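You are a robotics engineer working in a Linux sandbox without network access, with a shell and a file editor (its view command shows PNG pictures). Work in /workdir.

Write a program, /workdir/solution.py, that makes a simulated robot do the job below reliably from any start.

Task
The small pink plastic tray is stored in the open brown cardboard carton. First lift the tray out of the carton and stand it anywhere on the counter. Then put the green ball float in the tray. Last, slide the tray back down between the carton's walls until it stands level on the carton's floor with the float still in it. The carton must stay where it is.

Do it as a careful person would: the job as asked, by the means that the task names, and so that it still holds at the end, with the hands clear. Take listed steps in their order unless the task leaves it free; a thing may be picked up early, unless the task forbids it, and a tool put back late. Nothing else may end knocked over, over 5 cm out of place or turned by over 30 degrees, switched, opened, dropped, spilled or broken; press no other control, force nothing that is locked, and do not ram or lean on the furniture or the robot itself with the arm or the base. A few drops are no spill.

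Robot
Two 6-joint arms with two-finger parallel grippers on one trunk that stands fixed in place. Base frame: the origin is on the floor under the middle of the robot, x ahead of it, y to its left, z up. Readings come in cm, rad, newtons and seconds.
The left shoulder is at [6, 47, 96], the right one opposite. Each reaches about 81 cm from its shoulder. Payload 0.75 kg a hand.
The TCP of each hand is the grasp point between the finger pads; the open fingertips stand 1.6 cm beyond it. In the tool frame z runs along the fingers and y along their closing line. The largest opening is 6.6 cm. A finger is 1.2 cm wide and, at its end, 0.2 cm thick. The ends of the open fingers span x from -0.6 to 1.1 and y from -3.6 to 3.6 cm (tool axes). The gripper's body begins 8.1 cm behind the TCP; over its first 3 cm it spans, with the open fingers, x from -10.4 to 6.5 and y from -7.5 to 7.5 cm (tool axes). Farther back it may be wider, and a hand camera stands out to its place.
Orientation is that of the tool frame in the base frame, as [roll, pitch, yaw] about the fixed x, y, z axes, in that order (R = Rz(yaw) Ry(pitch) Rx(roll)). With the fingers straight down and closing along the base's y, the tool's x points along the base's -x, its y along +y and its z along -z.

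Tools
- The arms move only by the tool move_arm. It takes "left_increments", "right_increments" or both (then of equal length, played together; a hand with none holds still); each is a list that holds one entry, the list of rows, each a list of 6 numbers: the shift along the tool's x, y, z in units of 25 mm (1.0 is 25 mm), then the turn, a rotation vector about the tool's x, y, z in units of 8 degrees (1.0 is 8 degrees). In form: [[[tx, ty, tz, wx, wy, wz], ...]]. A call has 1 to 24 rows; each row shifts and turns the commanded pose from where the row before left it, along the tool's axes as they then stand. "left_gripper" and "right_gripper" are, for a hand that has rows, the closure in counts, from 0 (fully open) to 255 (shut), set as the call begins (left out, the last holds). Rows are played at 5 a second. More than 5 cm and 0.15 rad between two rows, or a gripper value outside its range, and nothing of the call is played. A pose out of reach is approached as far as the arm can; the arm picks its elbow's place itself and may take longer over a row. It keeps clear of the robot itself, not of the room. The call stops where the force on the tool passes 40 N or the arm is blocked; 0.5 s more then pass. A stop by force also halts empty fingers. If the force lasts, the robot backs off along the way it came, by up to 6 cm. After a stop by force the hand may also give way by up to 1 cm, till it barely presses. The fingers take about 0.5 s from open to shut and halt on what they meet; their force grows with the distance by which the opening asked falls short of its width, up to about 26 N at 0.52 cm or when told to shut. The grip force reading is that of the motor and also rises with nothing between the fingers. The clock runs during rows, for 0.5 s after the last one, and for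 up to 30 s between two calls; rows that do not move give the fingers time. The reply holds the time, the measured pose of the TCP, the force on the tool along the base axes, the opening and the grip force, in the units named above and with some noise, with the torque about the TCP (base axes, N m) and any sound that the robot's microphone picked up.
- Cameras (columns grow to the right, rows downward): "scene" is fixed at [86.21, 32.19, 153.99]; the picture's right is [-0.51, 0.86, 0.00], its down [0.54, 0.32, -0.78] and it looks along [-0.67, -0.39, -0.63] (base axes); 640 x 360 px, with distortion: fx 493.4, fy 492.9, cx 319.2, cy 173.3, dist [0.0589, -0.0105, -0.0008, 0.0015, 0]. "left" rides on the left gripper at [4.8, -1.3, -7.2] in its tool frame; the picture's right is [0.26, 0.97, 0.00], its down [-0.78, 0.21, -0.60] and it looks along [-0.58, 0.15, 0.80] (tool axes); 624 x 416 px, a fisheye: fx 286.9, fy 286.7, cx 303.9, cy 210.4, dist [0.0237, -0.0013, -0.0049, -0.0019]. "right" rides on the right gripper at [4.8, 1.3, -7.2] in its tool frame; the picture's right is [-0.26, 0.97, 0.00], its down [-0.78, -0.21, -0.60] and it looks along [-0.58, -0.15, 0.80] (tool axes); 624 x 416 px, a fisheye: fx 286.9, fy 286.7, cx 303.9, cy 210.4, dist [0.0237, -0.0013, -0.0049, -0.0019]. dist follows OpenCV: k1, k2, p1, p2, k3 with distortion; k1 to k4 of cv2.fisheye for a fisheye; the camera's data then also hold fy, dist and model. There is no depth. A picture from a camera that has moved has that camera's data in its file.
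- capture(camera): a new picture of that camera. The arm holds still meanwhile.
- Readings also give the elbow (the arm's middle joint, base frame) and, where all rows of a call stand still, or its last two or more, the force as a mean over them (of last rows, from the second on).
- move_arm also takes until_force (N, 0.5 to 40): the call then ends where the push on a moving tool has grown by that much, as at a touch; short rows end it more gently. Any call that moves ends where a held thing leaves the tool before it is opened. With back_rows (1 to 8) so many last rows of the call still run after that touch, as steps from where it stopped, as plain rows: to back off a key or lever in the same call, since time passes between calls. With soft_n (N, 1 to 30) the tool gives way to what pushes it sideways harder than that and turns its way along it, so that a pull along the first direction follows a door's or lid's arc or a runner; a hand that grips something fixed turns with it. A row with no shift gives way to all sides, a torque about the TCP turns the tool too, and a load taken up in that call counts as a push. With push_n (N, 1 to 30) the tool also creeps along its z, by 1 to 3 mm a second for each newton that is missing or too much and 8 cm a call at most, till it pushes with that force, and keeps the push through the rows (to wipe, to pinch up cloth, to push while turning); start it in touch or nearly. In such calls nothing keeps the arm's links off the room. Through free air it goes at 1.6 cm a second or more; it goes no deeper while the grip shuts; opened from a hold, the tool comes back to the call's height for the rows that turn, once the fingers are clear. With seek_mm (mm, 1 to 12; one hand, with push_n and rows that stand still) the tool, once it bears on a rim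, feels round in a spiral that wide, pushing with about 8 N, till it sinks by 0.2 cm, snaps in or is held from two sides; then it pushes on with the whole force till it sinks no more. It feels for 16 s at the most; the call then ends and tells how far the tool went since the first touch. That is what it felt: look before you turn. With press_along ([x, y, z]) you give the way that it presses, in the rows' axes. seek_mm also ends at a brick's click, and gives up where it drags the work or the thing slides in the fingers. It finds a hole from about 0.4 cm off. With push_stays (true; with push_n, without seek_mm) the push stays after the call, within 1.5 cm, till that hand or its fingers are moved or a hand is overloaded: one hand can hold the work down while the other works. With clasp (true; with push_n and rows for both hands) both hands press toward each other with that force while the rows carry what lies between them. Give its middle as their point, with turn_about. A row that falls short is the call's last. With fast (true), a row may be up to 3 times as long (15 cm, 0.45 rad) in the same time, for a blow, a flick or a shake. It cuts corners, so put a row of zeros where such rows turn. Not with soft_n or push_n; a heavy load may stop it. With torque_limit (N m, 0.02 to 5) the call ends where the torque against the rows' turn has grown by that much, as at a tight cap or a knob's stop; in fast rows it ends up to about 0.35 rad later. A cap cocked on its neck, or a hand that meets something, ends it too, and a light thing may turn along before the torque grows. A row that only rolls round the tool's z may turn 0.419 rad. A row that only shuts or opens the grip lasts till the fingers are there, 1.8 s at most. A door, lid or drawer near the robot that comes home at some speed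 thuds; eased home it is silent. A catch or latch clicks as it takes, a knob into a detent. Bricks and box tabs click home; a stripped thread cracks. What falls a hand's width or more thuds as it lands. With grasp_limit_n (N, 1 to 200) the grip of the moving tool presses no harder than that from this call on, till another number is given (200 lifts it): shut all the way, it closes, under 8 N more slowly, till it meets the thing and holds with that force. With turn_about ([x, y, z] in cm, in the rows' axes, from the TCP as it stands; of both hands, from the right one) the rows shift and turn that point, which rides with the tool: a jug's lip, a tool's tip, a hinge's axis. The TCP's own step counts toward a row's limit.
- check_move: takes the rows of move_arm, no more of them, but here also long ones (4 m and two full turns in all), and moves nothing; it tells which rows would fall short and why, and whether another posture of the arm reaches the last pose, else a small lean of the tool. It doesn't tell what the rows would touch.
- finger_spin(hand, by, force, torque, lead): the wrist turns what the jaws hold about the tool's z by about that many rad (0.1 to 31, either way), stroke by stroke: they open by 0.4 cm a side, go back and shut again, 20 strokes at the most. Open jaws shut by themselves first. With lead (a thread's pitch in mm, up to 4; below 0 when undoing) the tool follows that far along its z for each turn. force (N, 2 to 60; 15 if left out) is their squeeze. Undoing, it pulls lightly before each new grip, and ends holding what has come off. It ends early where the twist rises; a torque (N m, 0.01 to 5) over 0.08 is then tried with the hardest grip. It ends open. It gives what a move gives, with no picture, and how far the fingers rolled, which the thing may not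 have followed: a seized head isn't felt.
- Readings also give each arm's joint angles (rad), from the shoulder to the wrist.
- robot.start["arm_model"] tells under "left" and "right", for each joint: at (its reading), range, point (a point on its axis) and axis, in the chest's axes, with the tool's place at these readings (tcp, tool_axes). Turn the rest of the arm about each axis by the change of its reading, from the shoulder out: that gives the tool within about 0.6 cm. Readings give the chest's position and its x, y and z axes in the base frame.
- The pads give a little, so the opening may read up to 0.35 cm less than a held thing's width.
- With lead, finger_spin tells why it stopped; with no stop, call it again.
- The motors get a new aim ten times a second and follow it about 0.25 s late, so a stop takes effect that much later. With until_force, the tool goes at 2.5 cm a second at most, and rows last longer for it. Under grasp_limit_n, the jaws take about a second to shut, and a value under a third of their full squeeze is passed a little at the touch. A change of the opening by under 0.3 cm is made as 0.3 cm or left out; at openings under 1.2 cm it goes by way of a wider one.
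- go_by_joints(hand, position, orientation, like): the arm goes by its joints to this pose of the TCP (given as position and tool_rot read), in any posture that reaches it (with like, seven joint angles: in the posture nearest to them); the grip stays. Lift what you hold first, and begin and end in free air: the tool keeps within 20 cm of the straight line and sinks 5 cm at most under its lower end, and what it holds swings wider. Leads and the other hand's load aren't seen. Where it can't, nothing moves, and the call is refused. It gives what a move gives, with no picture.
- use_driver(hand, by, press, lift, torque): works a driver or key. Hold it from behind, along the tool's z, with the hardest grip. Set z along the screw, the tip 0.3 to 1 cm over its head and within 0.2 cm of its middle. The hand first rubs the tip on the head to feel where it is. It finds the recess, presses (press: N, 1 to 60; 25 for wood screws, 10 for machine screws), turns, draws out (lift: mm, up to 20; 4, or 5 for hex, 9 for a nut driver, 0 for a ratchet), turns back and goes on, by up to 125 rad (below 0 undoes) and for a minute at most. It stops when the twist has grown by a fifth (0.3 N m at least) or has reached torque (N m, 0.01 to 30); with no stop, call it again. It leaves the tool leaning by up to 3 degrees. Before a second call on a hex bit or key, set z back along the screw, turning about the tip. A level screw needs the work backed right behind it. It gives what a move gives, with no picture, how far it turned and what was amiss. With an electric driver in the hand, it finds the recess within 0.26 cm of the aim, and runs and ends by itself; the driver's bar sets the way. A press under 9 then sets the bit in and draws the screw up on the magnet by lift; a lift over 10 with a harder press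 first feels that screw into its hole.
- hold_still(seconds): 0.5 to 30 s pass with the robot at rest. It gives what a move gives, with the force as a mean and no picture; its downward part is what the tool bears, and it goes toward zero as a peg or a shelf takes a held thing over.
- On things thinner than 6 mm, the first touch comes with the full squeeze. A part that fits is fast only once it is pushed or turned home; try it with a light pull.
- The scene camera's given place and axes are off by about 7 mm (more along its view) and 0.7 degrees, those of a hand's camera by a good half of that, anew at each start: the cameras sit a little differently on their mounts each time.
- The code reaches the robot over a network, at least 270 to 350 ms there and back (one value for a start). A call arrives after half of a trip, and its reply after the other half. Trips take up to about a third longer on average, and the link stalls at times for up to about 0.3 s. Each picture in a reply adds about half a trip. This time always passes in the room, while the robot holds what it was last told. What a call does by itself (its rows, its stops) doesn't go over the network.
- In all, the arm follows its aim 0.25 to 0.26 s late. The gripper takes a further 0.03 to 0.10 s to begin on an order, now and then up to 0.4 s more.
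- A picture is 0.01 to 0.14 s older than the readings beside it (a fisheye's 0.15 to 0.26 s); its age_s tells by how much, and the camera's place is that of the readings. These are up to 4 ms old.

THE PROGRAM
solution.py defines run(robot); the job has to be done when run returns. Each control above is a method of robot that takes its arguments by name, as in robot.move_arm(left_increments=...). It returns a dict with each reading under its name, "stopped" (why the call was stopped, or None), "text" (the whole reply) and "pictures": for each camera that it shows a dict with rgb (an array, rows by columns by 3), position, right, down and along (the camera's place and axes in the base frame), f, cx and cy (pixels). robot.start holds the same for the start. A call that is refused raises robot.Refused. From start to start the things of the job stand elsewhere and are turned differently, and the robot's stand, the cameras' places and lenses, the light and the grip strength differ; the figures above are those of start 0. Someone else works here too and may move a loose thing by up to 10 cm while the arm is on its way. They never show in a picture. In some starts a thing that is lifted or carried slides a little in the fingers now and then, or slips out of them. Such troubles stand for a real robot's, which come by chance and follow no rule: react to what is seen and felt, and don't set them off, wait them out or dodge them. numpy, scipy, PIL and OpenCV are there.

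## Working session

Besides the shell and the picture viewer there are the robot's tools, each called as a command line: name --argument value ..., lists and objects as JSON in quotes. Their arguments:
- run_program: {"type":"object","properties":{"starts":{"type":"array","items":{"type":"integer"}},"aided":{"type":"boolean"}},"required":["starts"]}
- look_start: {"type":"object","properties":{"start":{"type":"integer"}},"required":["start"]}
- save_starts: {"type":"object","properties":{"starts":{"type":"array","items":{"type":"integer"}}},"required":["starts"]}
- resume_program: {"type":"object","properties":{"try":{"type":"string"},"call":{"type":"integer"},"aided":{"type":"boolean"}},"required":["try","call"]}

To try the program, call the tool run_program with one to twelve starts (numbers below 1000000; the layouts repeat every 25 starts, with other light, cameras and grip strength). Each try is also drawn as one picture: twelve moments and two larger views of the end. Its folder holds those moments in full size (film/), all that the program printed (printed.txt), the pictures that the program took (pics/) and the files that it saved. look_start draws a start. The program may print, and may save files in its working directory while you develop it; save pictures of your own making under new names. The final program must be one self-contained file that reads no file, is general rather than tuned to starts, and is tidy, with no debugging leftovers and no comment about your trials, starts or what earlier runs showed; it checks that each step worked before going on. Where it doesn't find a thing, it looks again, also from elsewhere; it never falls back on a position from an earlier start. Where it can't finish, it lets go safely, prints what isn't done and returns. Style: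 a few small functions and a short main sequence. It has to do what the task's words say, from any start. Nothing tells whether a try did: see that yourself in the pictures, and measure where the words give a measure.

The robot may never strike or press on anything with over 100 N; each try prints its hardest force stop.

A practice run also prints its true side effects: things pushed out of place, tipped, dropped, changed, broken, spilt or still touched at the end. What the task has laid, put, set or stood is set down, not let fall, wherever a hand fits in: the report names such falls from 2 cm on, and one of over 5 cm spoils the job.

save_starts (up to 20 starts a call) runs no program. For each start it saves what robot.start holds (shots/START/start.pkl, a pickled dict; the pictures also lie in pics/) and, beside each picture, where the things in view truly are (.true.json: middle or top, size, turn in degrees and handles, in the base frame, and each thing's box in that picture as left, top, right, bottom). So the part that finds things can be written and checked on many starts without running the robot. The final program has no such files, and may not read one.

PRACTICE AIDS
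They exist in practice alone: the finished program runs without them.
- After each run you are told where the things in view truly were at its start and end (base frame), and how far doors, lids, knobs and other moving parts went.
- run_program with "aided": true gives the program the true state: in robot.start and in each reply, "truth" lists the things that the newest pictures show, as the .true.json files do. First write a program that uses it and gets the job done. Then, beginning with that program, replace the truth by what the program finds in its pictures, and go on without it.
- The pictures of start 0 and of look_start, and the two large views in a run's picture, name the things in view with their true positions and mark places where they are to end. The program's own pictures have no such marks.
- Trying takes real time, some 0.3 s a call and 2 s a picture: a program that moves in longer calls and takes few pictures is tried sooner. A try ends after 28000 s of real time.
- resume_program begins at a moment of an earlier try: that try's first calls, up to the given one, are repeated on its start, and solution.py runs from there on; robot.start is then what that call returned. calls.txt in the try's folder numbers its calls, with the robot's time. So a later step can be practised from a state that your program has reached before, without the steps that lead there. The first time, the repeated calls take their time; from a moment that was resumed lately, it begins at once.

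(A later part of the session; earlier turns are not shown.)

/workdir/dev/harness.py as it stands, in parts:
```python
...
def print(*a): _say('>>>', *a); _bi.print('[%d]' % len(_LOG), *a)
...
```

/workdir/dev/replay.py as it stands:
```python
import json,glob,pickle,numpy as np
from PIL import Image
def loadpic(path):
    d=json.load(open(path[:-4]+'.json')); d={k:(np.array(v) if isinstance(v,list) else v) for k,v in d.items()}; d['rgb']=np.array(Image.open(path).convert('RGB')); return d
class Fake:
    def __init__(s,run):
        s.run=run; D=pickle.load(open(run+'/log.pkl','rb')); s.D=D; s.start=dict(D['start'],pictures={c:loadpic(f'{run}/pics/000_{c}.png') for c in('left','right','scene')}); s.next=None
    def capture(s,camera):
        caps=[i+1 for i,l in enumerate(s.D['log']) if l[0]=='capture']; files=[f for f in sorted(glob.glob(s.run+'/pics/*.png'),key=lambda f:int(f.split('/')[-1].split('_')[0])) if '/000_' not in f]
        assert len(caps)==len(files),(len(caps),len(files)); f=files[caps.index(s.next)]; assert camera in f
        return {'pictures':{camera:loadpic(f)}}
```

View /tmp/a.png

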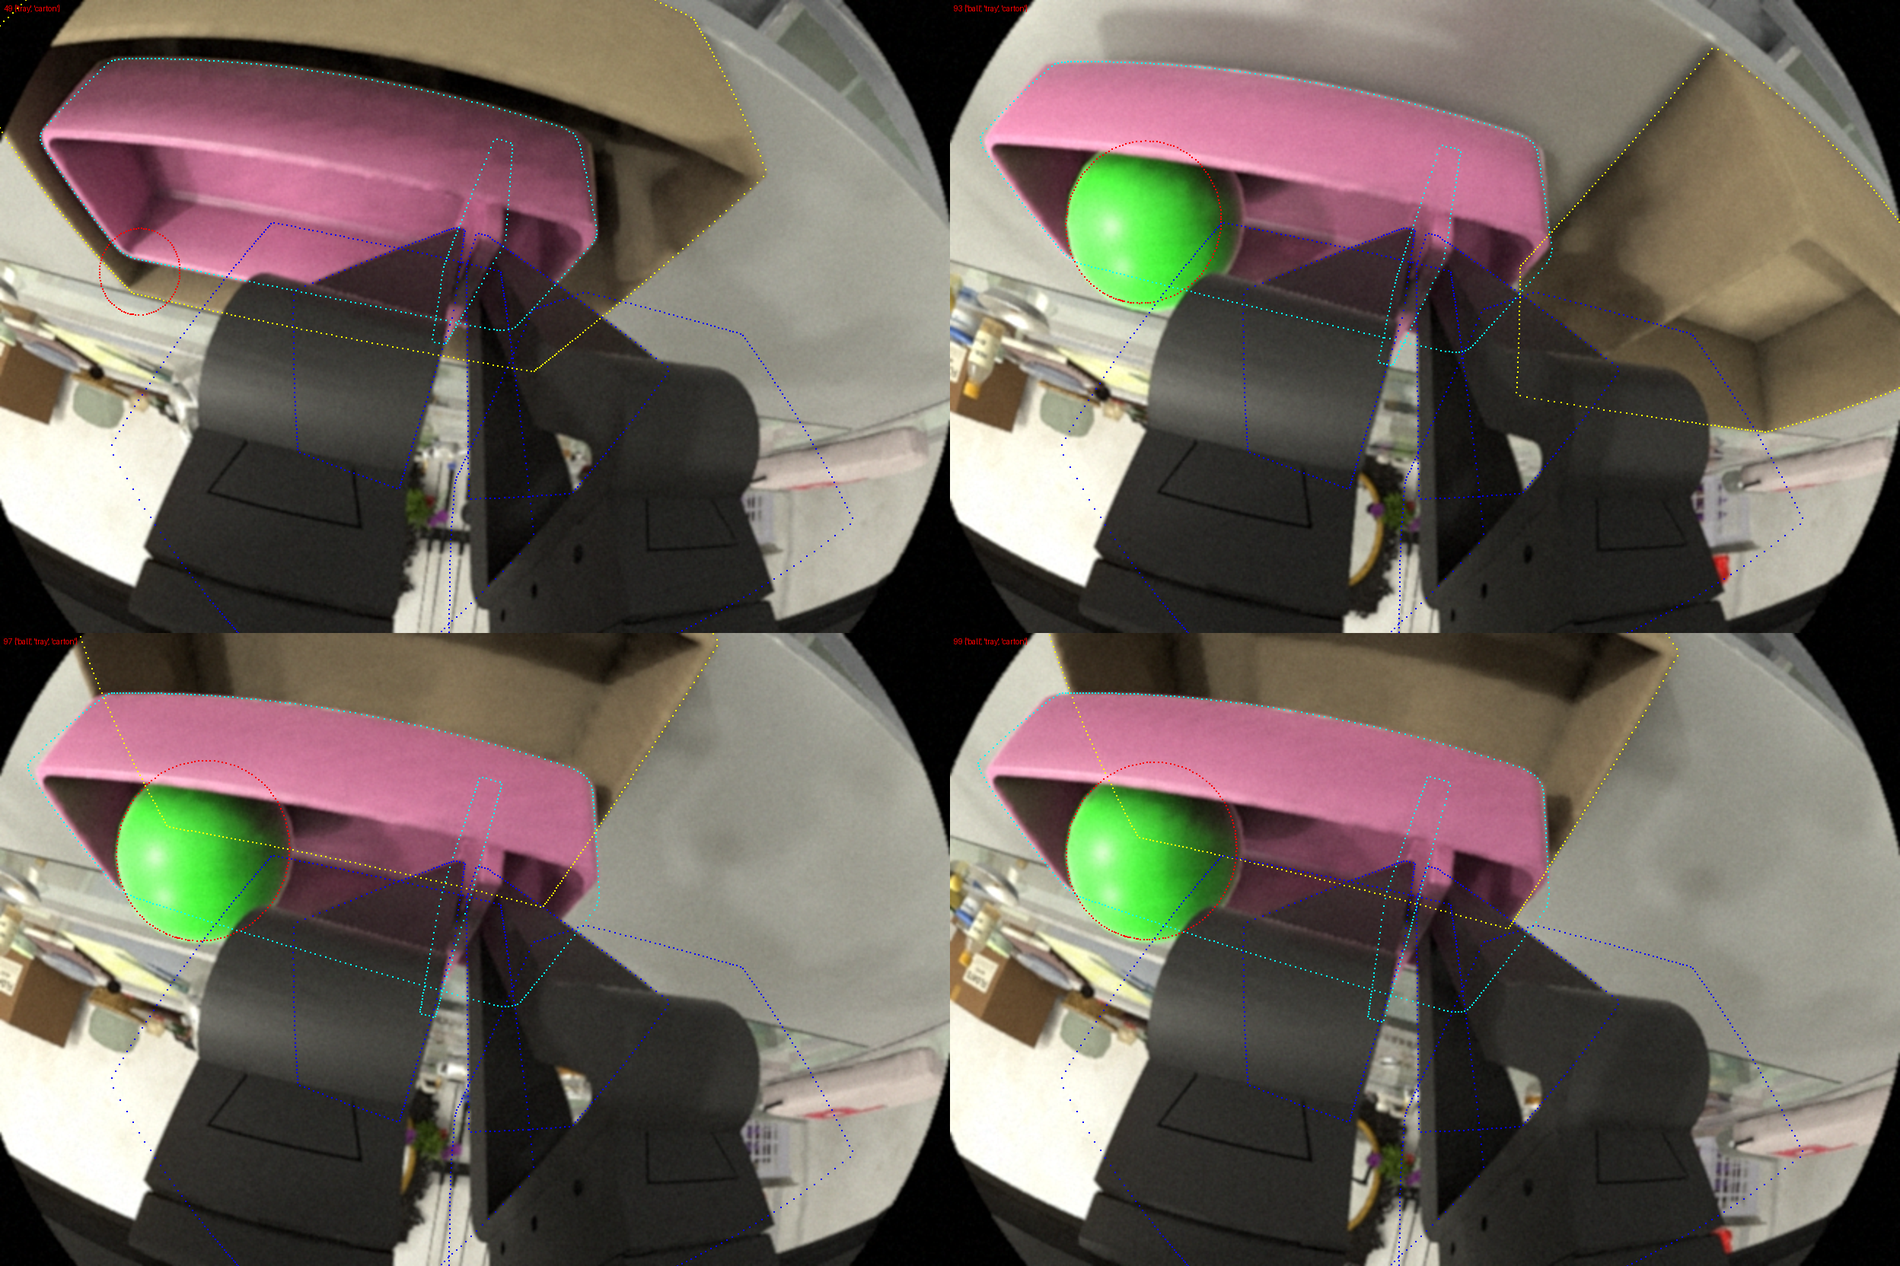

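```bash
cd /workdir; cut -c1-190 runs/007_start14/trace.txt | awk 'NR<400' | grep -v -- '---- \[(0, 0), (0, 0)\]' | sed -n '1,290p'
```

```text
== survey
[1] look scene off [ 0.11 -0.01  0.9 ] [ 0.7  0.1 -0.1] edge None
      carton seen [(14, 108), (113, 123), 6, (113, 123)] [35.78 11.49 92.  ] -0.1
      tray   seen [(44, 44), (44, 44), 6, (44, 44)] [-0.22 -0.22  2.08] yaw 0.3 tilt 0.4  ERR [-0.22 -0.22 -0.12] true yaw 0.0 tilt 0
      ball   seen [(52, 52)] [  7.45 -16.25   2.32]  ERR [ 0.15 -0.35  0.22]
[2] go right x1 [ 32.01 -30.56 112.01] az 0 lean 0 err [ 0.03 -0.26 -0.05] spare 13.3 open 6.61
[4] go left x1 [ 32.01  30.54 112.01] az 0 lean 0 err [-0.01 -0.07 -0.06] spare 13.2 open 6.61
== stand_tray
[6] go left x1 [ 27.78  14.49 110.  ] az 0 lean 0 err [-0.24 -0.14 -0.21] spare 8.8 open 6.61
[7] look left off [-1.51 -0.65  0.29] [ 3.6  1.7 -1.3] edge None
      carton seen [(158, 158)] [35.78 11.49 92.  ] -0.1
      tray   seen [(61, 61)] [0.11 0.   2.14] yaw -0.8 tilt 0.8  ERR [ 0.11  0.   -0.06] true yaw 0.0 tilt 0
== pick_up tray
[8] grip left 1.6 -> 1.57
== approach tray
[9] go left x1 [ 30.93  16.03 103.79] az -2 lean 30 err [0.1  0.19 0.02] spare 17.9 open 1.57
[10] look left off [-1.36 -0.39 -0.32] [ 1.7  3.  -3.3] edge -4.0
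      carton seen [(105, 108)] [35.78 11.49 92.  ] -0.1
      tray   seen [(114, 114)] [-0.08 -0.05  2.29] yaw -0.6 tilt 0.2  ERR [-0.08 -0.05  0.09] true yaw 0.0 tilt 0
      ball   seen [(51, 64), (51, 64), 3, (51, 64)] [  7.14 -16.     2.35]  ERR [-0.16 -0.1   0.25]
[11] go left x1 [ 31.16  15.94 103.19] az -1 lean 30 err [ 0.09 -0.01  0.08] spare 18.2 open 1.57
[12] look left off [-1.38 -0.31 -0.36] [ 1.8  2.8 -3.7] edge -4.0
      carton seen [(109, 113)] [35.78 11.49 92.  ] -0.1
      tray   seen [(117, 117)] [-0.07 -0.04  2.29] yaw -0.1 tilt 0.3  ERR [-0.07 -0.04  0.09] true yaw 0.0 tilt 0
      ball   seen [(52, 64), (52, 64), 3, (52, 64)] [  7.18 -15.94   2.42]  ERR [-0.12 -0.04  0.32]
[13] go left x1 [33.43 15.86 99.22] az -0 lean 30 err [-0.05  0.09 -0.12] spare 19.2 open 1.57
[14] look left off [-1.24 -0.22 -0.33] [ 1.9  2.8 -3.9] edge -4.0
      carton seen [(89, 103)] [35.78 11.49 92.  ] -0.1
      tray   seen [(58, 58)] [-0.03 -0.03  2.25] yaw -0.2 tilt 0.3  ERR [-0.03 -0.03  0.05] true yaw 0.0 tilt 0
      ball   seen [(42, 42)] [  6.92 -15.71   2.46]  ERR [-0.38  0.19  0.36]
[15] go left x1 [35.23 15.8  96.15] az -0 lean 30 err [ 0.04 -0.08  0.16] spare 19.7 open 1.57
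[16] grip left 0 -> 0.29
[17] go left x1 [35.38 15.75 98.19] az -1 lean 30 err [-0.09  0.    0.02] spare 18.8 open 0.29
[18] look left off [-1.19 -0.2  -0.34] [ 1.8  2.7 -4.1] edge -4.0
      carton seen [(99, 114)] [35.78 11.49 92.  ] -0.1
      tray   seen [(125, 136)] [-0.1   0.04  4.32] yaw -0.2 tilt 0.9 inhand [ 1.59 -4.29  3.35] [ 0.8  0.2 -0.4]  ERR [-0.1   0.04  0.02] true yaw 0.0 tilt 0
      ball   seen [(25, 25)] [  6.88 -15.57   2.46]  ERR [-0.42  0.33  0.36]
== approach carton
[19] go left x1 [ 35.39  15.79 103.  ] az -0 lean 30 err [-0.12 -0.06 -0.22] spare 16.2 open 0.29
[20] go left x1 [ 48.12   9.37 103.  ] az 12 lean 30 err [-0.06 -0.24 -0.15] spare 3.4 open 0.29
[21] look left off [-0.84 -0.2  -0.31] [ 2.7  2.1 -2.4] edge -4.0
      carton seen [(0, 55), (45, 45)] [35.78 11.49 92.  ] -0.1
      tray   seen [(170, 188)] [13.61 -6.46  8.87] yaw 7.7 tilt 0.6 inhand [ 1.6  -4.29  3.39] [ 0.7  0.3 -0.1]  ERR [0.01 0.14 0.07] true yaw 8.0 tilt 1
[22] go left x1 [ 48.09   9.38 102.89] az 11 lean 30 err [ 0.11 -0.02  0.13] spare 3.4 open 0.29
[23] look left off [-0.84 -0.21 -0.33] [ 2.8  1.8 -2.4] edge -4.0
      carton seen [(56, 56)] [35.78 11.49 92.  ] -0.1
      tray   seen [(166, 187)] [13.51 -6.2   8.93] yaw 10.7 tilt 0.8 inhand [ 1.59 -4.3   3.37] [ 0.4  0.1 -0.2]  ERR [0.01 0.2  0.03] true yaw 11.0 tilt 1
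[24] go left x1 [48.12  9.41 96.95] az 11 lean 30 err [ 0.07 -0.06 -0.09] spare 5.6 open 0.29
[25] look left off [-0.76 -0.21 -0.3 ] [ 2.5  1.9 -3.4] edge -4.0
      carton seen [(84, 84)] [35.78 11.49 92.  ] -0.1
      tray   seen [(168, 188)] [13.66 -6.2   2.92] yaw 10.5 tilt 0.6 inhand [ 1.57 -4.29  3.4 ] [0.7 0.1 0. ]  ERR [0.16 0.1  0.12] true yaw 11.0 tilt 1
[26] go left x1 [48.07  9.38 95.47] az 11 lean 30 err [0.05 0.   0.51] spare 6.2 open 0.29
== let_go
[27] grip left 1.4 -> 1.39
[28] go left x1 [ 44.56   8.69 101.64] az 11 lean 30 err [-0.05 -0.16 -0.25] spare 5.5 open 1.39
[29] grip left 4 -> 4.0
[30] look left off [-0.83 -0.22 -0.36] [ 2.7  3.1 -2.8] edge -4.0
      carton seen [(121, 130)] [35.78 11.49 92.  ] -0.1
      tray   seen [(162, 193), (162, 193), 8, (162, 193)] [13.45 -6.16  1.85] yaw 10.7 tilt 0.6  ERR [0.15 0.04 0.05] true yaw 11.0 tilt 0
      ball   ---- [(10, 10), (10, 10)]
[32] go left x2 [ 32.01  30.54 112.01] az 0 lean 0 err [ 0.1   0.05 -0.12] spare 12.9 open 4.0
== fill_tray
== pick_up ball
[33] grip right 6.6 -> 6.61
== approach ball
[35] go right x2 [ 39.74  -7.47 102.75] az 50 lean 30 err [ 0.08  0.1  -0.28] spare 12.2 open 6.61
[36] look right off [-0.38 -0.62 -0.02] [ 1.   0.4 -0.2] edge -4.0
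      carton seen [(75, 75)] [35.78 11.49 92.  ] -0.1
      tray   seen [(76, 95), (76, 95), 8, (78, 95)] [13.44 -6.24  1.78] yaw 11.9 tilt 1.2  ERR [ 0.14 -0.04 -0.02] true yaw 11.0 tilt 0
      ball   seen [(93, 93)] [  7.13 -16.33   2.64]  ERR [-0.17 -0.43  0.54]
[38] go right x2 [ 40.11  -8.09 102.62] az 50 lean 30 err [-0.01 -0.06 -0.33] spare 12.0 open 6.61
[39] look right off [-0.44 -0.64 -0.02] [ 1.2  0.4 -0.2] edge -4.0
      carton seen [(78, 78)] [35.78 11.49 92.  ] -0.1
      tray   seen [(83, 93)] [13.51 -6.26  1.78] yaw 11.9 tilt 1.2  ERR [ 0.21 -0.06 -0.02] true yaw 11.0 tilt 0
      ball   seen [(95, 95)] [  7.12 -16.37   2.66]  ERR [-0.18 -0.47  0.56]
[40] go right x1 [41.77 -6.18 98.18] az 50 lean 30 err [ 0.01 -0.11  0.12] spare 11.6 open 6.61
[41] look right off [-0.44 -0.65 -0.02] [ 1.2  0.4 -0.2] edge -4.0
      carton seen [(48, 48)] [35.78 11.49 92.  ] -0.1
      tray   seen [(77, 96), (78, 96), 8, (78, 96)] [13.67 -6.36  1.81] yaw 12.6 tilt 0.7  ERR [ 0.37 -0.16  0.01] true yaw 11.0 tilt 0
      ball   seen [(132, 132)] [  7.24 -16.38   2.58]  ERR [-0.06 -0.48  0.48]
[42] go right x1 [43.02 -4.86 95.07] az 50 lean 30 err [-0.29 -0.14 -0.01] spare 11.0 open 6.61
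[43] grip right 0 -> 4.06
[44] go right x1 [42.87 -4.89 97.16] az 50 lean 30 err [ 0.13 -0.16 -0.6 ] spare 10.6 open 4.06
[45] look right off [-0.44 -0.66 -0.05] [ 1.3  0.4 -0.3] edge -4.0
      carton seen [(39, 39)] [35.78 11.49 92.  ] -0.1
      tray   seen [(47, 47)] [13.72 -6.32  1.81] yaw 13.2 tilt 0.7  ERR [ 0.42 -0.12  0.01] true yaw 11.0 tilt 0
      ball   seen [(148, 150)] [  7.34 -16.39   3.92] inhand [0.26 0.03 0.57] [0. 0. 0.]  ERR [ 0.04 -0.49  0.32]
== approach tray
[46] go right x1 [43.08 -4.97 99.  ] az 49 lean 29 err [-0.08 -0.1  -0.03] spare 9.4 open 4.06
[48] go right x2 [49.82  3.1  99.  ] az 25 lean 38 err [-0.03  0.21 -0.24] spare 1.5 open 4.06
[49] look right off [-0.44 -0.66 -0.05] [ 1.3  0.4 -0.3] edge -4.0
      tray   seen [(147, 160)] [13.44 -6.69  1.66] yaw 11.7 tilt 1.2  ERR [ 0.14 -0.49 -0.14] true yaw 11.0 tilt 0
      ball   seen [(146, 151)] [14.31 -8.01  6.12] inhand [0.2  0.02 0.61] [0. 0. 0.]  ERR [ 0.01 -0.51  0.12]
[51] go right x2 [49.43  2.75 98.73] az 22 lean 37 err [ 0.08  0.02 -0.18] spare 1.5 open 4.06
[52] look right off [-0.44 -0.66 -0.05] [ 1.3  0.4 -0.3] edge -4.0
      tray   seen [(133, 153)] [13.43 -6.7   1.63] yaw 11.8 tilt 1.4  ERR [ 0.13 -0.5  -0.17] true yaw 11.0 tilt 0
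      ball   seen [(144, 152)] [14.03 -8.6   5.98] inhand [0.2  0.01 0.61] [0. 0. 0.]  ERR [ 0.03 -0.5   0.08]
[53] go right x1 [49.42  2.74 96.16] az 22 lean 37 err [-0.15  0.09  0.18] spare 2.3 open 4.06
[54] look right off [-0.44 -0.66 -0.05] [ 1.3  0.4 -0.3] edge -4.0
      tray   ---- [(92, 182), (92, 182), 8, (90, 182)]
      ball   seen [(121, 144), (122, 146)] [14.   -8.48  3.72] inhand [ 0.05 -0.05  0.78] [0. 0. 0.]  ERR [ 0.2  -0.48  0.02]
>>> Trouble: the tray is not where it was.
== free_hands
[55] go left x1 [ 32.01  30.54 112.01] az 0 lean 0 err [-0.05 -0.11 -0.11] spare 12.9 open 4.0
[57] go right x2 [49.35  2.87 99.  ] az 23 lean 37 err [-0.07  0.03  0.56] spare 1.5 open 4.06
[58] go right x1 [42.87 -4.89 99.  ] az 50 lean 30 err [-0.01 -0.01 -0.26] spare 9.9 open 4.06
[59] go right x1 [42.87 -4.89 95.16] az 50 lean 30 err [-0.17 -0.12  0.48] spare 11.3 open 4.06
== let_go
[60] grip right 4.9 -> 4.84
[61] go right x1 [ 40.42  -7.75 101.63] az 51 lean 31 err [ 0.2  -0.08 -0.28] spare 12.3 open 4.84
[62] grip right 6.6 -> 6.55
[63] look right off [-0.46 -0.65 -0.06] [ 1.1  0.4 -0.2] edge -4.0
      carton seen [(77, 77)] [35.78 11.49 92.  ] -0.1
      tray   seen [(77, 87)] [13.52 -6.29  1.81] yaw 12.3 tilt 1.6  ERR [ 0.22 -0.09  0.01] true yaw 11.0 tilt 0
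      ball   seen [(100, 100)] [  6.91 -16.39   2.64]  ERR [-0.19 -0.49  0.54]
[65] go right x2 [ 32.01 -30.56 112.01] az 0 lean 0 err [ 0.05  0.02 -0.06] spare 12.9 open 6.55
== survey
[66] look scene off [ 0.32 -0.02  0.7 ] [ 0.9  0.1 -0.3] edge -4.0
      carton seen [(115, 123)] [35.78 11.49 92.  ] -0.1
      tray   seen [(52, 52)] [13.73 -6.2   2.01] yaw 12.0 tilt 1.2  ERR [0.43 0.   0.21] true yaw 11.0 tilt 0
      ball   seen [(51, 53)] [  7.58 -15.95   2.69]  ERR [ 0.48 -0.05  0.59]
[67] go right x1 [ 32.01 -30.56 112.01] az 0 lean 0 err [ 0.04 -0.05 -0.28] spare 12.9 open 6.55
[68] go left x1 [ 32.01  30.54 112.01] az 0 lean 0 err [0.09 0.08 0.33] spare 12.9 open 4.0
== fill_tray
== pick_up ball
[69] grip right 6.6 -> 6.55
== approach ball
[70] go right x1 [ 40.4   -7.82 102.98] az 49 lean 30 err [-0.1   0.11  0.  ] spare 11.4 open 6.55
[71] look right off [-0.48 -0.57  0.02] [ 1.5  0.5 -0.1] edge -4.0
      carton seen [(87, 87)] [35.78 11.49 92.  ] -0.1
      tray   seen [(86, 91)] [13.42 -6.32  1.86] yaw 11.6 tilt 1.5  ERR [ 0.12 -0.12  0.06] true yaw 11.0 tilt 0
      ball   seen [(100, 100)] [  6.87 -16.33   2.73]  ERR [-0.23 -0.43  0.63]
[72] go right x1 [ 39.83  -8.03 102.65] az 49 lean 30 err [-0.14 -0.03 -0.22] spare 12.1 open 6.55
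[73] look right off [-0.46 -0.59  0.01] [ 1.4  0.6 -0.3] edge -4.0
      carton seen [(79, 79)] [35.78 11.49 92.  ] -0.1
      tray   seen [(85, 92)] [13.5  -6.27  1.8 ] yaw 11.7 tilt 1.5  ERR [ 0.2  -0.07 -0.  ] true yaw 11.0 tilt 0
      ball   seen [(93, 93)] [  6.87 -16.36   2.72]  ERR [-0.23 -0.46  0.62]
[74] go right x1 [41.5  -6.15 98.24] az 49 lean 30 err [-0.07 -0.14  0.06] spare 11.8 open 6.55
[75] look right off [-0.46 -0.59  0.01] [ 1.4  0.5 -0.4] edge -4.0
      carton seen [(48, 48)] [35.78 11.49 92.  ] -0.1
      tray   seen [(75, 97), (75, 97), 8, (75, 97)] [13.72 -6.34  1.81] yaw 13.1 tilt 0.9  ERR [ 0.42 -0.14  0.01] true yaw 11.0 tilt 0
      ball   seen [(133, 133)] [  7.01 -16.36   2.62]  ERR [-0.09 -0.46  0.52]
[76] go right x1 [42.8  -4.83 95.11] az 49 lean 30 err [-0.04 -0.12 -0.01] spare 11.2 open 6.55
[77] grip right 0 -> 4.06
[78] go right x1 [42.85 -4.84 97.11] az 48 lean 30 err [ 0.07 -0.14 -0.42] spare 10.6 open 4.06
[79] look right off [-0.46 -0.61 -0.01] [ 1.5  0.6 -0.4] edge -4.0
      carton seen [(42, 42)] [35.78 11.49 92.  ] -0.1
      tray   seen [(36, 36)] [13.7  -6.33  1.82] yaw 13.2 tilt 0.7  ERR [ 0.4  -0.13  0.02] true yaw 11.0 tilt 0
      ball   seen [(154, 154)] [  7.15 -16.47   4.17] inhand [0.38 0.03 0.44] [0. 0. 0.]  ERR [-0.05 -0.47  0.37]
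== approach tray
[80] go right x1 [43.   -4.92 99.  ] az 48 lean 29 err [-0.08 -0.06 -0.11] spare 9.5 open 4.06
[81] go right x1 [49.97  3.18 99.  ] az 25 lean 38 err [-0.09  0.14  0.26] spare 1.5 open 4.06
[82] look right off [-0.46 -0.61 -0.01] [ 1.5  0.6 -0.4] edge -4.0
      tray   seen [(145, 153)] [13.41 -6.62  1.68] yaw 11.7 tilt 1.5  ERR [ 0.11 -0.42 -0.12] true yaw 11.0 tilt 0
      ball   seen [(152, 154)] [14.26 -8.04  6.69] inhand [0.33 0.02 0.47] [0. 0. 0.]  ERR [-0.04 -0.44  0.09]
[84] go right x2 [49.57  2.89 99.26] az 22 lean 37 err [0.07 0.19 1.3 ] spare 1.3 open 4.06
[85] look right off [-0.46 -0.61 -0.01] [ 1.5  0.6 -0.4] edge -4.0
      tray   seen [(152, 156)] [13.37 -6.7   1.64] yaw 11.7 tilt 1.7  ERR [ 0.07 -0.5  -0.16] true yaw 11.0 tilt 0
      ball   seen [(152, 155)] [14.   -8.32  8.  ] inhand [0.35 0.02 0.45] [0. 0. 0.]  ERR [ 0.   -0.42  0.1 ]
[87] go right x2 [49.56  2.82 96.15] az 22 lean 37 err [-0.09 -0.06  0.32] spare 2.2 open 4.06
[88] look right off [-0.46 -0.61 -0.01] [ 1.5  0.6 -0.4] edge -4.0
      carton ---- [(0, 0), (0, 0), 8, (17, 73)]
      tray   ---- [(98, 188), (98, 188), 8, (98, 188)]
      ball   seen [(140, 151)] [14.05 -8.6   3.67] inhand [ 0.33 -0.04  0.81] [0. 0. 0.]  ERR [ 0.15 -0.4   0.07]
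>>> Trouble: the tray is not where it was.
== free_hands
[89] go left x1 [ 32.01  30.54 112.01] az 0 lean 0 err [-0.1  -0.18 -0.18] spare 12.9 open 4.0
[90] go right x1 [49.59  2.83 99.5 ] az 22 lean 37 err [-0.03 -0.07  0.31] spare 1.3 open 4.06
[91] go right x1 [42.85 -4.84 99.5 ] az 48 lean 30 err [-0.09  0.06 -0.14] spare 9.6 open 4.06
[92] go right x1 [42.85 -4.84 95.11] az 48 lean 30 err [ 0.18 -0.07  0.74] spare 11.3 open 4.06
== let_go
[93] grip right 4.9 -> 4.84
[94] go right x1 [ 40.64  -7.64 101.84] az 48 lean 31 err [-0.16 -0.21 -0.47] spare 12.3 open 4.84
[95] grip right 6.6 -> 6.55
[96] look right off [-0.5  -0.58  0.04] [ 1.4  0.5 -0.3] edge -4.0
      carton seen [(74, 74)] [35.78 11.49 92.  ] -0.1
      tray   seen [(73, 85)] [13.52 -6.29  1.82] yaw 11.9 tilt 1.5  ERR [ 0.22 -0.09  0.02] true yaw 11.0 tilt 0
      ball   seen [(98, 98)] [  7.05 -16.44   2.71]  ERR [-0.15 -0.44  0.61]
[98] go right x2 [ 32.01 -30.56 112.01] az 0 lean 0 err [ 0.01 -0.07  0.03] spare 13.1 open 6.55
== survey
[99] look scene off [ 0.42 -0.06  0.58] [ 1.   0.2 -0.3] edge -4.0
      carton seen [(113, 123)] [35.78 11.49 92.  ] -0.1
      tray   seen [(52, 52)] [13.72 -6.19  1.99] yaw 12.0 tilt 1.0  ERR [0.42 0.01 0.19] true yaw 11.0 tilt 0
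      ball   seen [(54, 54)] [  7.79 -15.97   2.75]  ERR [0.59 0.03 0.65]
[100] go right x1 [ 32.01 -30.56 112.01] az 0 lean 0 err [ 0.06 -0.1  -0.11] spare 13.1 open 6.55
[101] go left x1 [ 32.01  30.54 112.01] az 0 lean 0 err [ 0.12  0.24 -0.  ] spare 12.9 open 4.0
== fill_tray
== pick_up ball
[102] grip right 6.6 -> 6.55
== approach ball
[103] go right x1 [ 40.6   -7.82 103.04] az 49 lean 30 err [-0.07  0.21 -0.17] spare 11.4 open 6.55
[104] look right off [-0.51 -0.57  0.03] [ 1.7  0.8 -0.2] edge -4.0
      carton seen [(76, 76)] [35.78 11.49 92.  ] -0.1
      tray   seen [(82, 88)] [13.42 -6.29  1.84] yaw 11.8 tilt 1.7  ERR [ 0.12 -0.09  0.04] true yaw 11.0 tilt 0
      ball   seen [(96, 96)] [  7.05 -16.37   2.75]  ERR [-0.15 -0.37  0.65]
[105] go right x1 [ 40.09  -7.97 102.45] az 49 lean 30 err [-0.2  -0.17 -0.22] spare 12.1 open 6.55
[106] look right off [-0.49 -0.58  0.09] [ 1.5  0.6 -0.2] edge -4.0
      carton seen [(79, 79)] [35.78 11.49 92.  ] -0.1
      tray   seen [(85, 92)] [13.5  -6.32  1.83] yaw 11.5 tilt 1.2  ERR [ 0.2  -0.12  0.03] true yaw 11.0 tilt 0
      ball   seen [(97, 97)] [  7.04 -16.45   2.74]  ERR [-0.16 -0.45  0.64]
[107] go right x1 [41.67 -6.24 98.27] az 49 lean 30 err [-0.11 -0.11  0.3 ] spare 11.8 open 6.55
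[108] look right off [-0.49 -0.6   0.07] [ 1.6  0.6 -0.3] edge -4.0
      carton seen [(49, 49)] [35.78 11.49 92.  ] -0.1
      tray   seen [(75, 96), (75, 96), 8, (75, 96)] [13.69 -6.36  1.83] yaw 12.8 tilt 0.9  ERR [ 0.39 -0.16  0.03] true yaw 11.0 tilt 0
      ball   seen [(125, 125)] [  7.12 -16.45   2.68]  ERR [-0.08 -0.45  0.58]
[109] go right x1 [42.9  -4.93 95.17] az 49 lean 30 err [-0.06 -0.15  0.01] spare 11.3 open 6.55
[110] grip right 0 -> 4.06
[111] go right x1 [42.97 -4.95 97.27] az 49 lean 30 err [-0.03 -0.19 -0.53] spare 10.6 open 4.06
[112] look right off [-0.49 -0.62  0.03] [ 1.7  0.7 -0.4] edge -4.0
      carton seen [(40, 40)] [35.78 11.49 92.  ] -0.1
      tray   seen [(48, 48)] [13.6  -6.4   1.86] yaw 12.7 tilt 0.6  ERR [ 0.3  -0.2   0.06] true yaw 11.0 tilt 0
      ball   seen [(152, 152)] [  7.19 -16.62   4.05] inhand [0.4  0.03 0.54] [0. 0. 0.]  ERR [-0.01 -0.42  0.45]
== approach tray
[113] go right x1 [43.03 -5.09 99.5 ] az 48 lean 29 err [-0.06 -0.03 -0.15] spare 9.4 open 4.06
[114] go right x1 [49.81  3.08 99.5 ] az 25 lean 38 err [-0.13  0.1   0.29] spare 1.6 open 4.06
[115] look right off [-0.49 -0.62  0.03] [ 1.7  0.7 -0.4] edge -4.0
      tray   seen [(142, 148)] [13.37 -6.7   1.73] yaw 11.6 tilt 1.8  ERR [ 0.07 -0.5  -0.07] true yaw 11.0 tilt 0
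      ball   seen [(148, 152)] [14.1  -8.17  7.15] inhand [0.35 0.02 0.57] [0. 0. 0.]  ERR [-0.1  -0.47  0.15]
[117] go right x2 [49.5   2.8  99.81] az 22 lean 37 err [-0.06  0.09  0.59] spare 1.3 open 4.06
[118] look right off [-0.49 -0.62  0.03] [ 1.7  0.7 -0.4] edge -4.0
      tray   seen [(136, 155)] [13.32 -6.69  1.68] yaw 11.6 tilt 1.9  ERR [ 0.02 -0.49 -0.12] true yaw 11.0 tilt 0
      ball   seen [(150, 150)] [13.78 -8.5   7.25] inhand [0.68 0.03 0.96] [0. 0. 0.]  ERR [-0.12 -0.4   0.15]
[120] go right x2 [49.48  2.83 96.8 ] az 22 lean 37 err [0.02 0.03 0.74] spare 2.2 open 4.06
[121] look right off [-0.49 -0.62  0.03] [ 1.7  0.7 -0.4] edge -4.0
      tray   seen [(116, 173), (116, 173), 8, (116, 173)] [13.48 -6.68  1.73] yaw 11.9 tilt 1.3  ERR [ 0.18 -0.48 -0.07] true yaw 11.0 tilt 0
      ball   seen [(134, 148)] [13.98 -8.53  4.35] inhand [0.6  0.   1.05] [0. 0. 0.]  ERR [ 0.08 -0.43  0.15]
[122] go right x1 [49.52  2.8  95.35] az 23 lean 37 err [0.05 0.   0.59] spare 2.8 open 4.06
== let_go
[123] grip right 4.9 -> 4.84
[124] go right x1 [ 45.56   1.12 101.44] az 23 lean 38 err [-0.06 -0.14 -1.15] spare 4.5 open 4.84
[125] grip right 6.6 -> 6.55
[126] look right off [-0.63 -0.36  0.12] [2.1 0.3 0.7] edge -4.0
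      carton seen [(51, 59)] [35.78 11.49 92.  ] -0.1
      tray   seen [(111, 143), (111, 143), 8, (111, 143)] [13.37 -6.5   1.66] yaw 10.6 tilt 1.8  ERR [ 0.07 -0.3  -0.14] true yaw 11.0 tilt 0
      ball   seen [(76, 77)] [14.1  -8.34  2.62]  ERR [-0.1  -0.34  0.12]
[128] go right x2 [ 32.01 -30.56 112.01] az 0 lean 0 err [ 0.34 -0.04 -0.01] spare 13.2 open 6.55
== return_tray
== pick_up tray
[129] grip left 1.6 -> 1.59
== approach tray
[131] go left x2 [ 43.65   8.46 103.45] az 9 lean 28 err [ 0.08 -0.09 -0.04] spare 4.9 open 1.59
[132] look left off [-0.83 -0.22 -0.36] [ 2.8  3.2 -2.7] edge -4.0
      carton seen [(118, 118)] [35.78 11.49 92.  ] -0.1
      tray   seen [(145, 178), (145, 178), 8, (146, 179)] [13.42 -6.14  1.84] yaw 10.7 tilt 0.9  ERR [0.12 0.06 0.04] true yaw 11.0 tilt 0
      ball   seen [(91, 95)] [14.22 -7.99  2.78]  ERR [0.02 0.01 0.28]
[134] go left x2 [ 43.77   8.83 103.44] az 10 lean 29 err [0.   0.01 0.12] spare 5.3 open 1.59
[135] look left off [-0.86 -0.22 -0.38] [ 2.8  3.3 -2.7] edge -4.0
      carton seen [(115, 115)] [35.78 11.49 92.  ] -0.1
      tray   seen [(147, 177), (147, 177), 8, (147, 177)] [13.43 -6.15  1.84] yaw 10.4 tilt 1.2  ERR [0.13 0.05 0.04] true yaw 11.0 tilt 0
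      ball   seen [(91, 92)] [14.23 -8.02  2.77]  ERR [ 0.03 -0.02  0.27]
[137] go left x2 [46.28  9.24 98.76] az 9 lean 29 err [-0.03 -0.06 -0.06] spare 6.3 open 1.59
[138] look left off [-0.85 -0.21 -0.36] [ 2.7  3.1 -3.1] edge -4.0
      carton seen [(118, 125)] [35.78 11.49 92.  ] -0.1
      tray   seen [(122, 163), (122, 163), 8, (122, 163)] [13.38 -6.23  1.88] yaw 10.5 tilt 0.5  ERR [ 0.08 -0.03  0.08] true yaw 11.0 tilt 0
      ball   seen [(61, 74), (61, 74), 3, (62, 75)] [14.04 -8.06  2.98]  ERR [-0.16 -0.06  0.48]
[139] go left x1 [47.84  9.42 95.75] az 10 lean 30 err [ 0.01 -0.11  0.03] spare 6.6 open 1.59
[140] grip left 0 -> 0.29
[141] go left x1 [47.9   9.3  97.74] az 9 lean 30 err [-0.13  0.02 -0.82] spare 5.9 open 0.29
[142] look left off [-0.83 -0.21 -0.35] [ 2.7  3.1 -3.3] edge -4.0
      carton seen [(107, 109)] [35.78 11.49 92.  ] -0.1
      tray   seen [(148, 170)] [13.29 -6.26  3.19] yaw 10.1 tilt 1.0 inhand [ 1.41 -4.32  3.4 ] [0.7 0.1 0.1]  ERR [0.09 0.04 0.09] true yaw 11.0 tilt 1
      ball   seen [(55, 68), (55, 68)] [14.56 -8.44  3.83] inhand [-0.56 -6.68  1.7 ] [0. 0. 0.]  ERR [ 0.46 -0.34 -0.07]
== approach carton
[143] go left x1 [ 47.82   9.36 103.  ] az 10 lean 29 err [ 0.1  -0.21  0.2 ] spare 3.7 open 0.29
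>>> TEXT ['heard: thud']
[145] go left x2 [ 35.27  15.67 103.  ] az 1 lean 30 err [-0.27 -0.08  0.04] spare 16.1 open 0.29
[146] look left off [-1.15 -0.22 -0.47] [ 2.3  3.3 -4.1] edge -4.0
      carton seen [(32, 38), (32, 38), 8, (0, 68)] [35.78 11.49 92.  ] -0.1
      tray   seen [(144, 170), (144, 170)] [-0.44 -0.12  8.72] yaw 1.0 tilt 2.7 inhand [ 1.4  -4.32  3.68] [ 0.5 -3.   0. ]  ERR [0.06 0.08 0.02] true yaw 1.0 tilt 3
      ball   ---- [(0, 87), (0, 87)]
[147] go left x1 [ 35.34  15.68 102.85] az 1 lean 27 err [-0.06  0.07 -0.01] spare 15.4 open 0.29
[148] look left off [-1.13 -0.21 -0.46] [ 2.6  2.9 -4. ] edge -4.0
      carton seen [(28, 28)] [35.78 11.49 92.  ] -0.1
      tray   seen [(144, 169)] [ 0.   -0.    8.66] yaw -0.3 tilt 0.6 inhand [ 1.4  -4.32  3.69] [ 0.4 -3.2 -0. ]  ERR [ 0.    0.1  -0.04] true yaw 0.0 tilt 1
      ball   ---- [(0, 87), (0, 87)]
[149] go left x1 [35.36 15.69 97.55] az 1 lean 27 err [0.02 0.04 0.18] spare 17.9 open 0.29
[150] look left off [-1.16 -0.25 -0.31] [ 2.2  2.7 -4. ] edge -4.0
      carton seen [(115, 115)] [35.78 11.49 92.  ] -0.1
      tray   seen [(27, 62), (56, 56)] [-0.12 -0.09  2.73] yaw 0.7 tilt 2.7 inhand [ 2.02 -4.34  4.39] [-1.3 -1.2  0.4]  ERR [-0.22 -0.09  0.13] true yaw 1.0 tilt 2
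      ball   ---- [(0, 87), (0, 87)]
[151] go left x1 [35.46 15.85 96.81] az -3 lean 29 err [-0.06 -0.2   0.47] spare 19.3 open 0.29
== let_go
[152] grip left 1.4 -> 1.39
[153] go left x1 [ 32.04  16.03 103.37] az -4 lean 29 err [-0.06 -0.02 -0.46] spare 17.8 open 1.39
[154] grip left 4 -> 4.0
[155] look left off [-1.35 -0.31 -0.3 ] [ 2.1  2.6 -3.8] edge -4.0
      carton seen [(145, 145)] [35.78 11.49 92.  ] -0.1
      tray   seen [(95, 95)] [ 0.28 -0.11  2.29] yaw 0.8 tilt 0.4  ERR [-0.02 -0.01  0.09] true yaw 1.0 tilt 0
      ball   ---- [(0, 81), (0, 81)]
>>> Trouble: the tray is not seen level in the carton with the ball in it.
```

View /workdir/runs/007_start14/film.png

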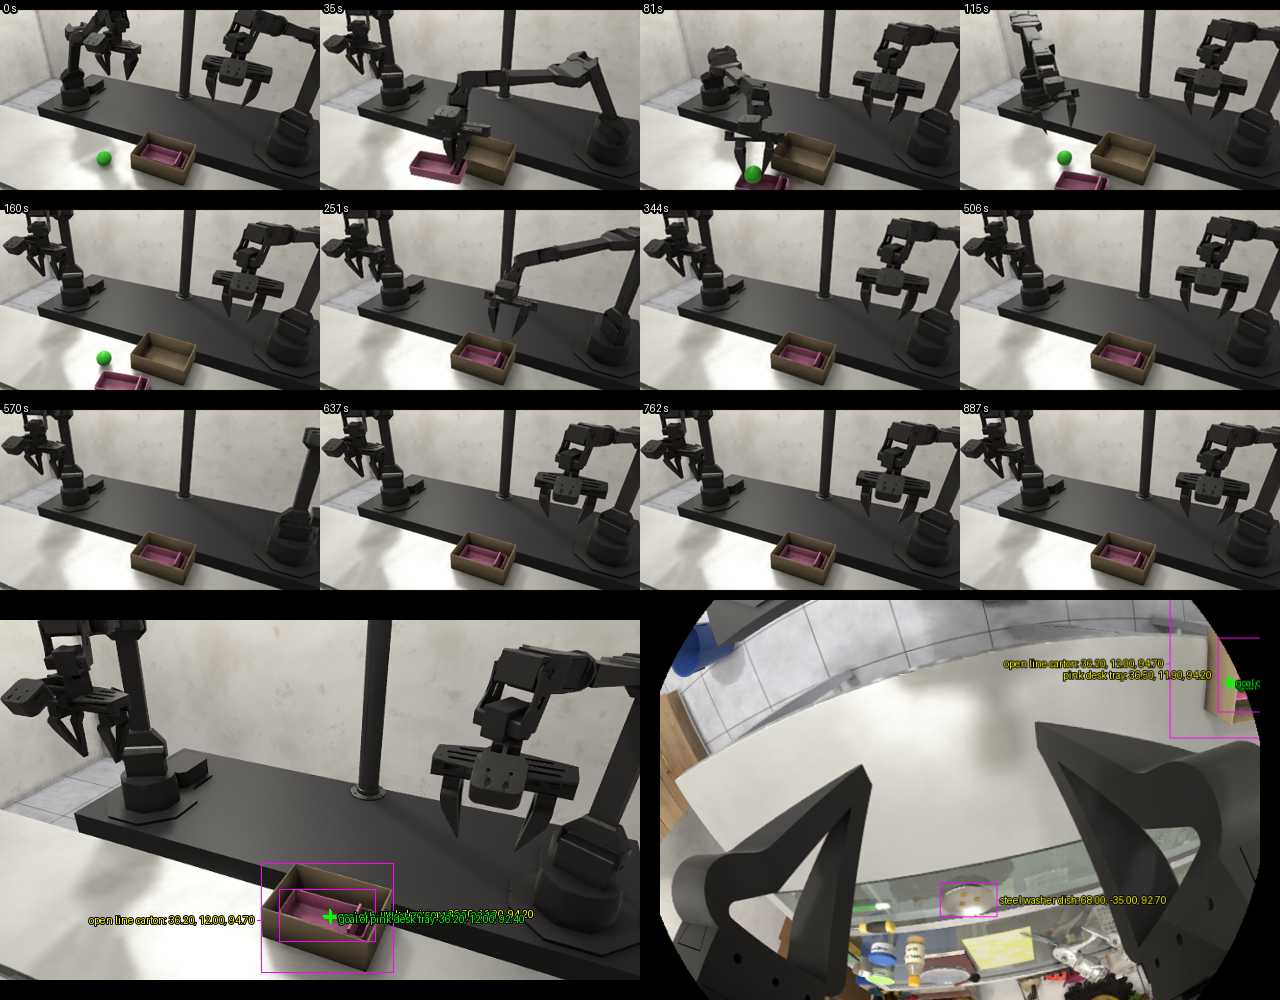

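```bash
cd /workdir/dev; python - <<'E'
import pickle,numpy as np
np.set_printoptions(precision=2,suppress=True,linewidth=200)
D=pickle.load(open('../runs/007_start14/log.pkl','rb'))
for i in range(140,151):
    n,k,r=D['log'][i]
    print('-----',i+1,n,{a:(np.array(b[0]) if 'incr' in a else b) for a,b in k.items()} if i in(142,143,144) else '')
    print({a:r[a] for a in r if a.startswith('left') or a=='time'})
    print([(t['name'],t.get('centre'),t.get('tilt')) for t in r.get('truth') or [] if t['name'] in('ball float','pink desk tray')])
E
python rl.py 007_start14 142 146 54 88
```

```text
----- 141 move_arm 
{'time': 228.9, 'left_position': [48.62, 9.53, 97.28], 'left_tool_rot': [3.061, 0.567, -3.03], 'left_force': [-0.3, 0.7, -10.1], 'left_moment': [-0.2, -0.24, -0.18], 'left_grip_width': 0.29, 'left_grasp_force': 26.4, 'left_joint angles': [0.897, 0.595, 0.0, 1.091, -0.548, 1.253, 1.152], 'left_elbow': [19.61, 30.0, 117.5], "left joints allow a turn about the tool's z of": [4.189, -1.92]}
[('pink desk tray', [49.4, 5.7, 95.0], 1), ('ball float', [50.3, 3.9, 95.7], 1)]
----- 142 capture 
{}
[('pink desk tray', [49.4, 5.7, 95.1], 1), ('ball float', [50.3, 3.9, 95.9], 1)]
----- 143 move_arm {'left_increments': array([[-0.33,  0.01, -0.5 ,  0.  , -0.  ,  0.  ],
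       [-0.32,  0.03, -0.5 ,  0.  ,  0.  ,  0.  ],
       [-0.32,  0.03, -0.5 ,  0.  ,  0.  ,  0.  ],
       [-0.17, -0.01, -0.24, -0.07,  0.05,  0.05]])}
{'time': 231.6, 'left_position': [48.75, 9.36, 103.55], 'left_tool_rot': [3.067, 0.569, -3.03], 'left_force': [-7.4, 8.1, -9.9], 'left_moment': [-0.15, -0.25, -0.15], 'left_grip_width': 0.29, 'left_grasp_force': 26.4, 'left_joint angles': [0.897, 0.595, 0.0, 0.88, -0.524, 1.428, 1.044], 'left_elbow': [19.61, 30.0, 117.5], "left joints allow a turn about the tool's z of": [4.014, -1.92]}
[('pink desk tray', [49.6, 5.4, 101.1], 3), ('ball float', [31.7, -9.5, 98.3], 89)]
----- 144 move_arm {'left_increments': array([[ 0.41,  0.45, -0.5 ,  0.12, -0.08,  0.1 ],
       [ 0.57,  0.41, -0.23,  0.05, -0.03,  0.15],
       [ 0.51,  0.4 , -0.3 ,  0.08, -0.01,  0.14],
       [ 0.52,  0.39, -0.31,  0.08, -0.01,  0.14],
       [ 0.52,  0.37, -0.31,  0.08, -0.01,  0.14],
       [ 0.53,  0.36, -0.32,  0.08, -0.01,  0.14],
       [ 0.53,  0.35, -0.32,  0.08, -0.01,  0.14],
       [ 0.54,  0.33, -0.33,  0.08, -0.01,  0.13]])}
{'time': 234.1, 'left_position': [36.25, 15.97, 104.07], 'left_tool_rot': [3.06, 0.592, 3.084], 'left_force': [10.1, -16.0, 3.5], 'left_moment': [0.34, 0.05, 0.2], 'left_grip_width': 0.29, 'left_grasp_force': 25.7, 'left_joint angles': [1.033, 0.058, 0.0, 1.681, -0.578, 1.183, 1.162], 'left_elbow': [9.89, 40.4, 125.6], "left joints allow a turn about the tool's z of": [4.189, -1.745]}
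[('pink desk tray', [36.3, 11.9, 101.6], 4), ('ball float', [-35.0, -39.6, 2.2], 5)]
----- 145 move_arm {'left_increments': array([[ 0.29, -0.11,  0.37, -0.1 ,  0.15,  0.13],
       [ 0.28, -0.11,  0.37, -0.1 ,  0.15,  0.13]])}
{'time': 235.4, 'left_position': [35.83, 15.8, 103.39], 'left_tool_rot': [3.047, 0.574, 3.068], 'left_force': [1.4, -1.1, 5.9], 'left_moment': [-0.02, -0.16, -0.02], 'left_grip_width': 0.29, 'left_grasp_force': 25.8, 'left_joint angles': [1.04, 0.066, 0.0, 1.688, -0.567, 1.183, 1.159], 'left_elbow': [10.01, 40.2, 125.5], "left joints allow a turn about the tool's z of": [4.189, -1.92]}
[('pink desk tray', [35.8, 11.8, 100.8], 3), ('ball float', [-44.0, -40.0, 2.1], 126)]
----- 146 capture 
{}
[('pink desk tray', [35.7, 11.8, 100.7], 3), ('ball float', [-43.7, -39.7, 2.1], 133)]
----- 147 move_arm 
{'time': 237.8, 'left_position': [36.43, 15.97, 103.31], 'left_tool_rot': [3.044, 0.527, 3.047], 'left_force': [-9.5, 13.9, -6.8], 'left_moment': [-0.26, -0.23, -0.14], 'left_grip_width': 0.29, 'left_grasp_force': 26.2, 'left_joint angles': [1.005, 0.08, 0.0, 1.656, -0.51, 1.194, 1.077], 'left_elbow': [10.51, 40.01, 125.38], "left joints allow a turn about the tool's z of": [4.014, -1.92]}
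[('pink desk tray', [36.2, 11.9, 100.7], 1), ('ball float', [-46.4, -38.4, 2.1], 60)]
----- 148 capture 
{}
[('pink desk tray', [36.2, 11.9, 100.7], 1), ('ball float', [-46.6, -38.5, 2.1], 55)]
----- 149 move_arm 
{'time': 240.7, 'left_position': [36.51, 15.94, 98.19], 'left_tool_rot': [3.05, 0.52, 3.058], 'left_force': [0.8, -2.8, 7.3], 'left_moment': [0.35, 0.17, 0.21], 'left_grip_width': 0.29, 'left_grasp_force': 26.5, 'left_joint angles': [1.002, 0.126, 0.0, 1.77, -0.541, 1.059, 1.168], 'left_elbow': [11.2, 38.91, 124.99], "left joints allow a turn about the tool's z of": [4.189, -1.745]}
[('pink desk tray', [36.3, 12.0, 94.6], 2), ('ball float', [-46.6, -38.5, 2.1], 55)]
----- 150 capture 
{}
[('pink desk tray', [36.3, 12.0, 94.6], 2), ('ball float', [-46.6, -38.5, 2.1], 55)]
----- 151 move_arm 
{'time': 243.0, 'left_position': [36.56, 15.91, 97.59], 'left_tool_rot': [3.107, 0.557, 3.077], 'left_force': [6.7, -15.3, 4.6], 'left_moment': [0.3, 0.39, 0.25], 'left_grip_width': 0.29, 'left_grasp_force': 25.5, 'left_joint angles': [1.0, 0.101, 0.0, 1.834, -0.572, 0.965, 1.218], 'left_elbow': [10.82, 39.49, 125.21], "left joints allow a turn about the tool's z of": [4.189, -1.745]}
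[('pink desk tray', [36.5, 11.9, 94.2], 0), ('ball float', [-46.6, -38.5, 2.1], 55)]
142 {'ball', 'tray', 'carton'}
146 {'tray', 'carton'}
54 {'ball'}
88 {'ball'}
```

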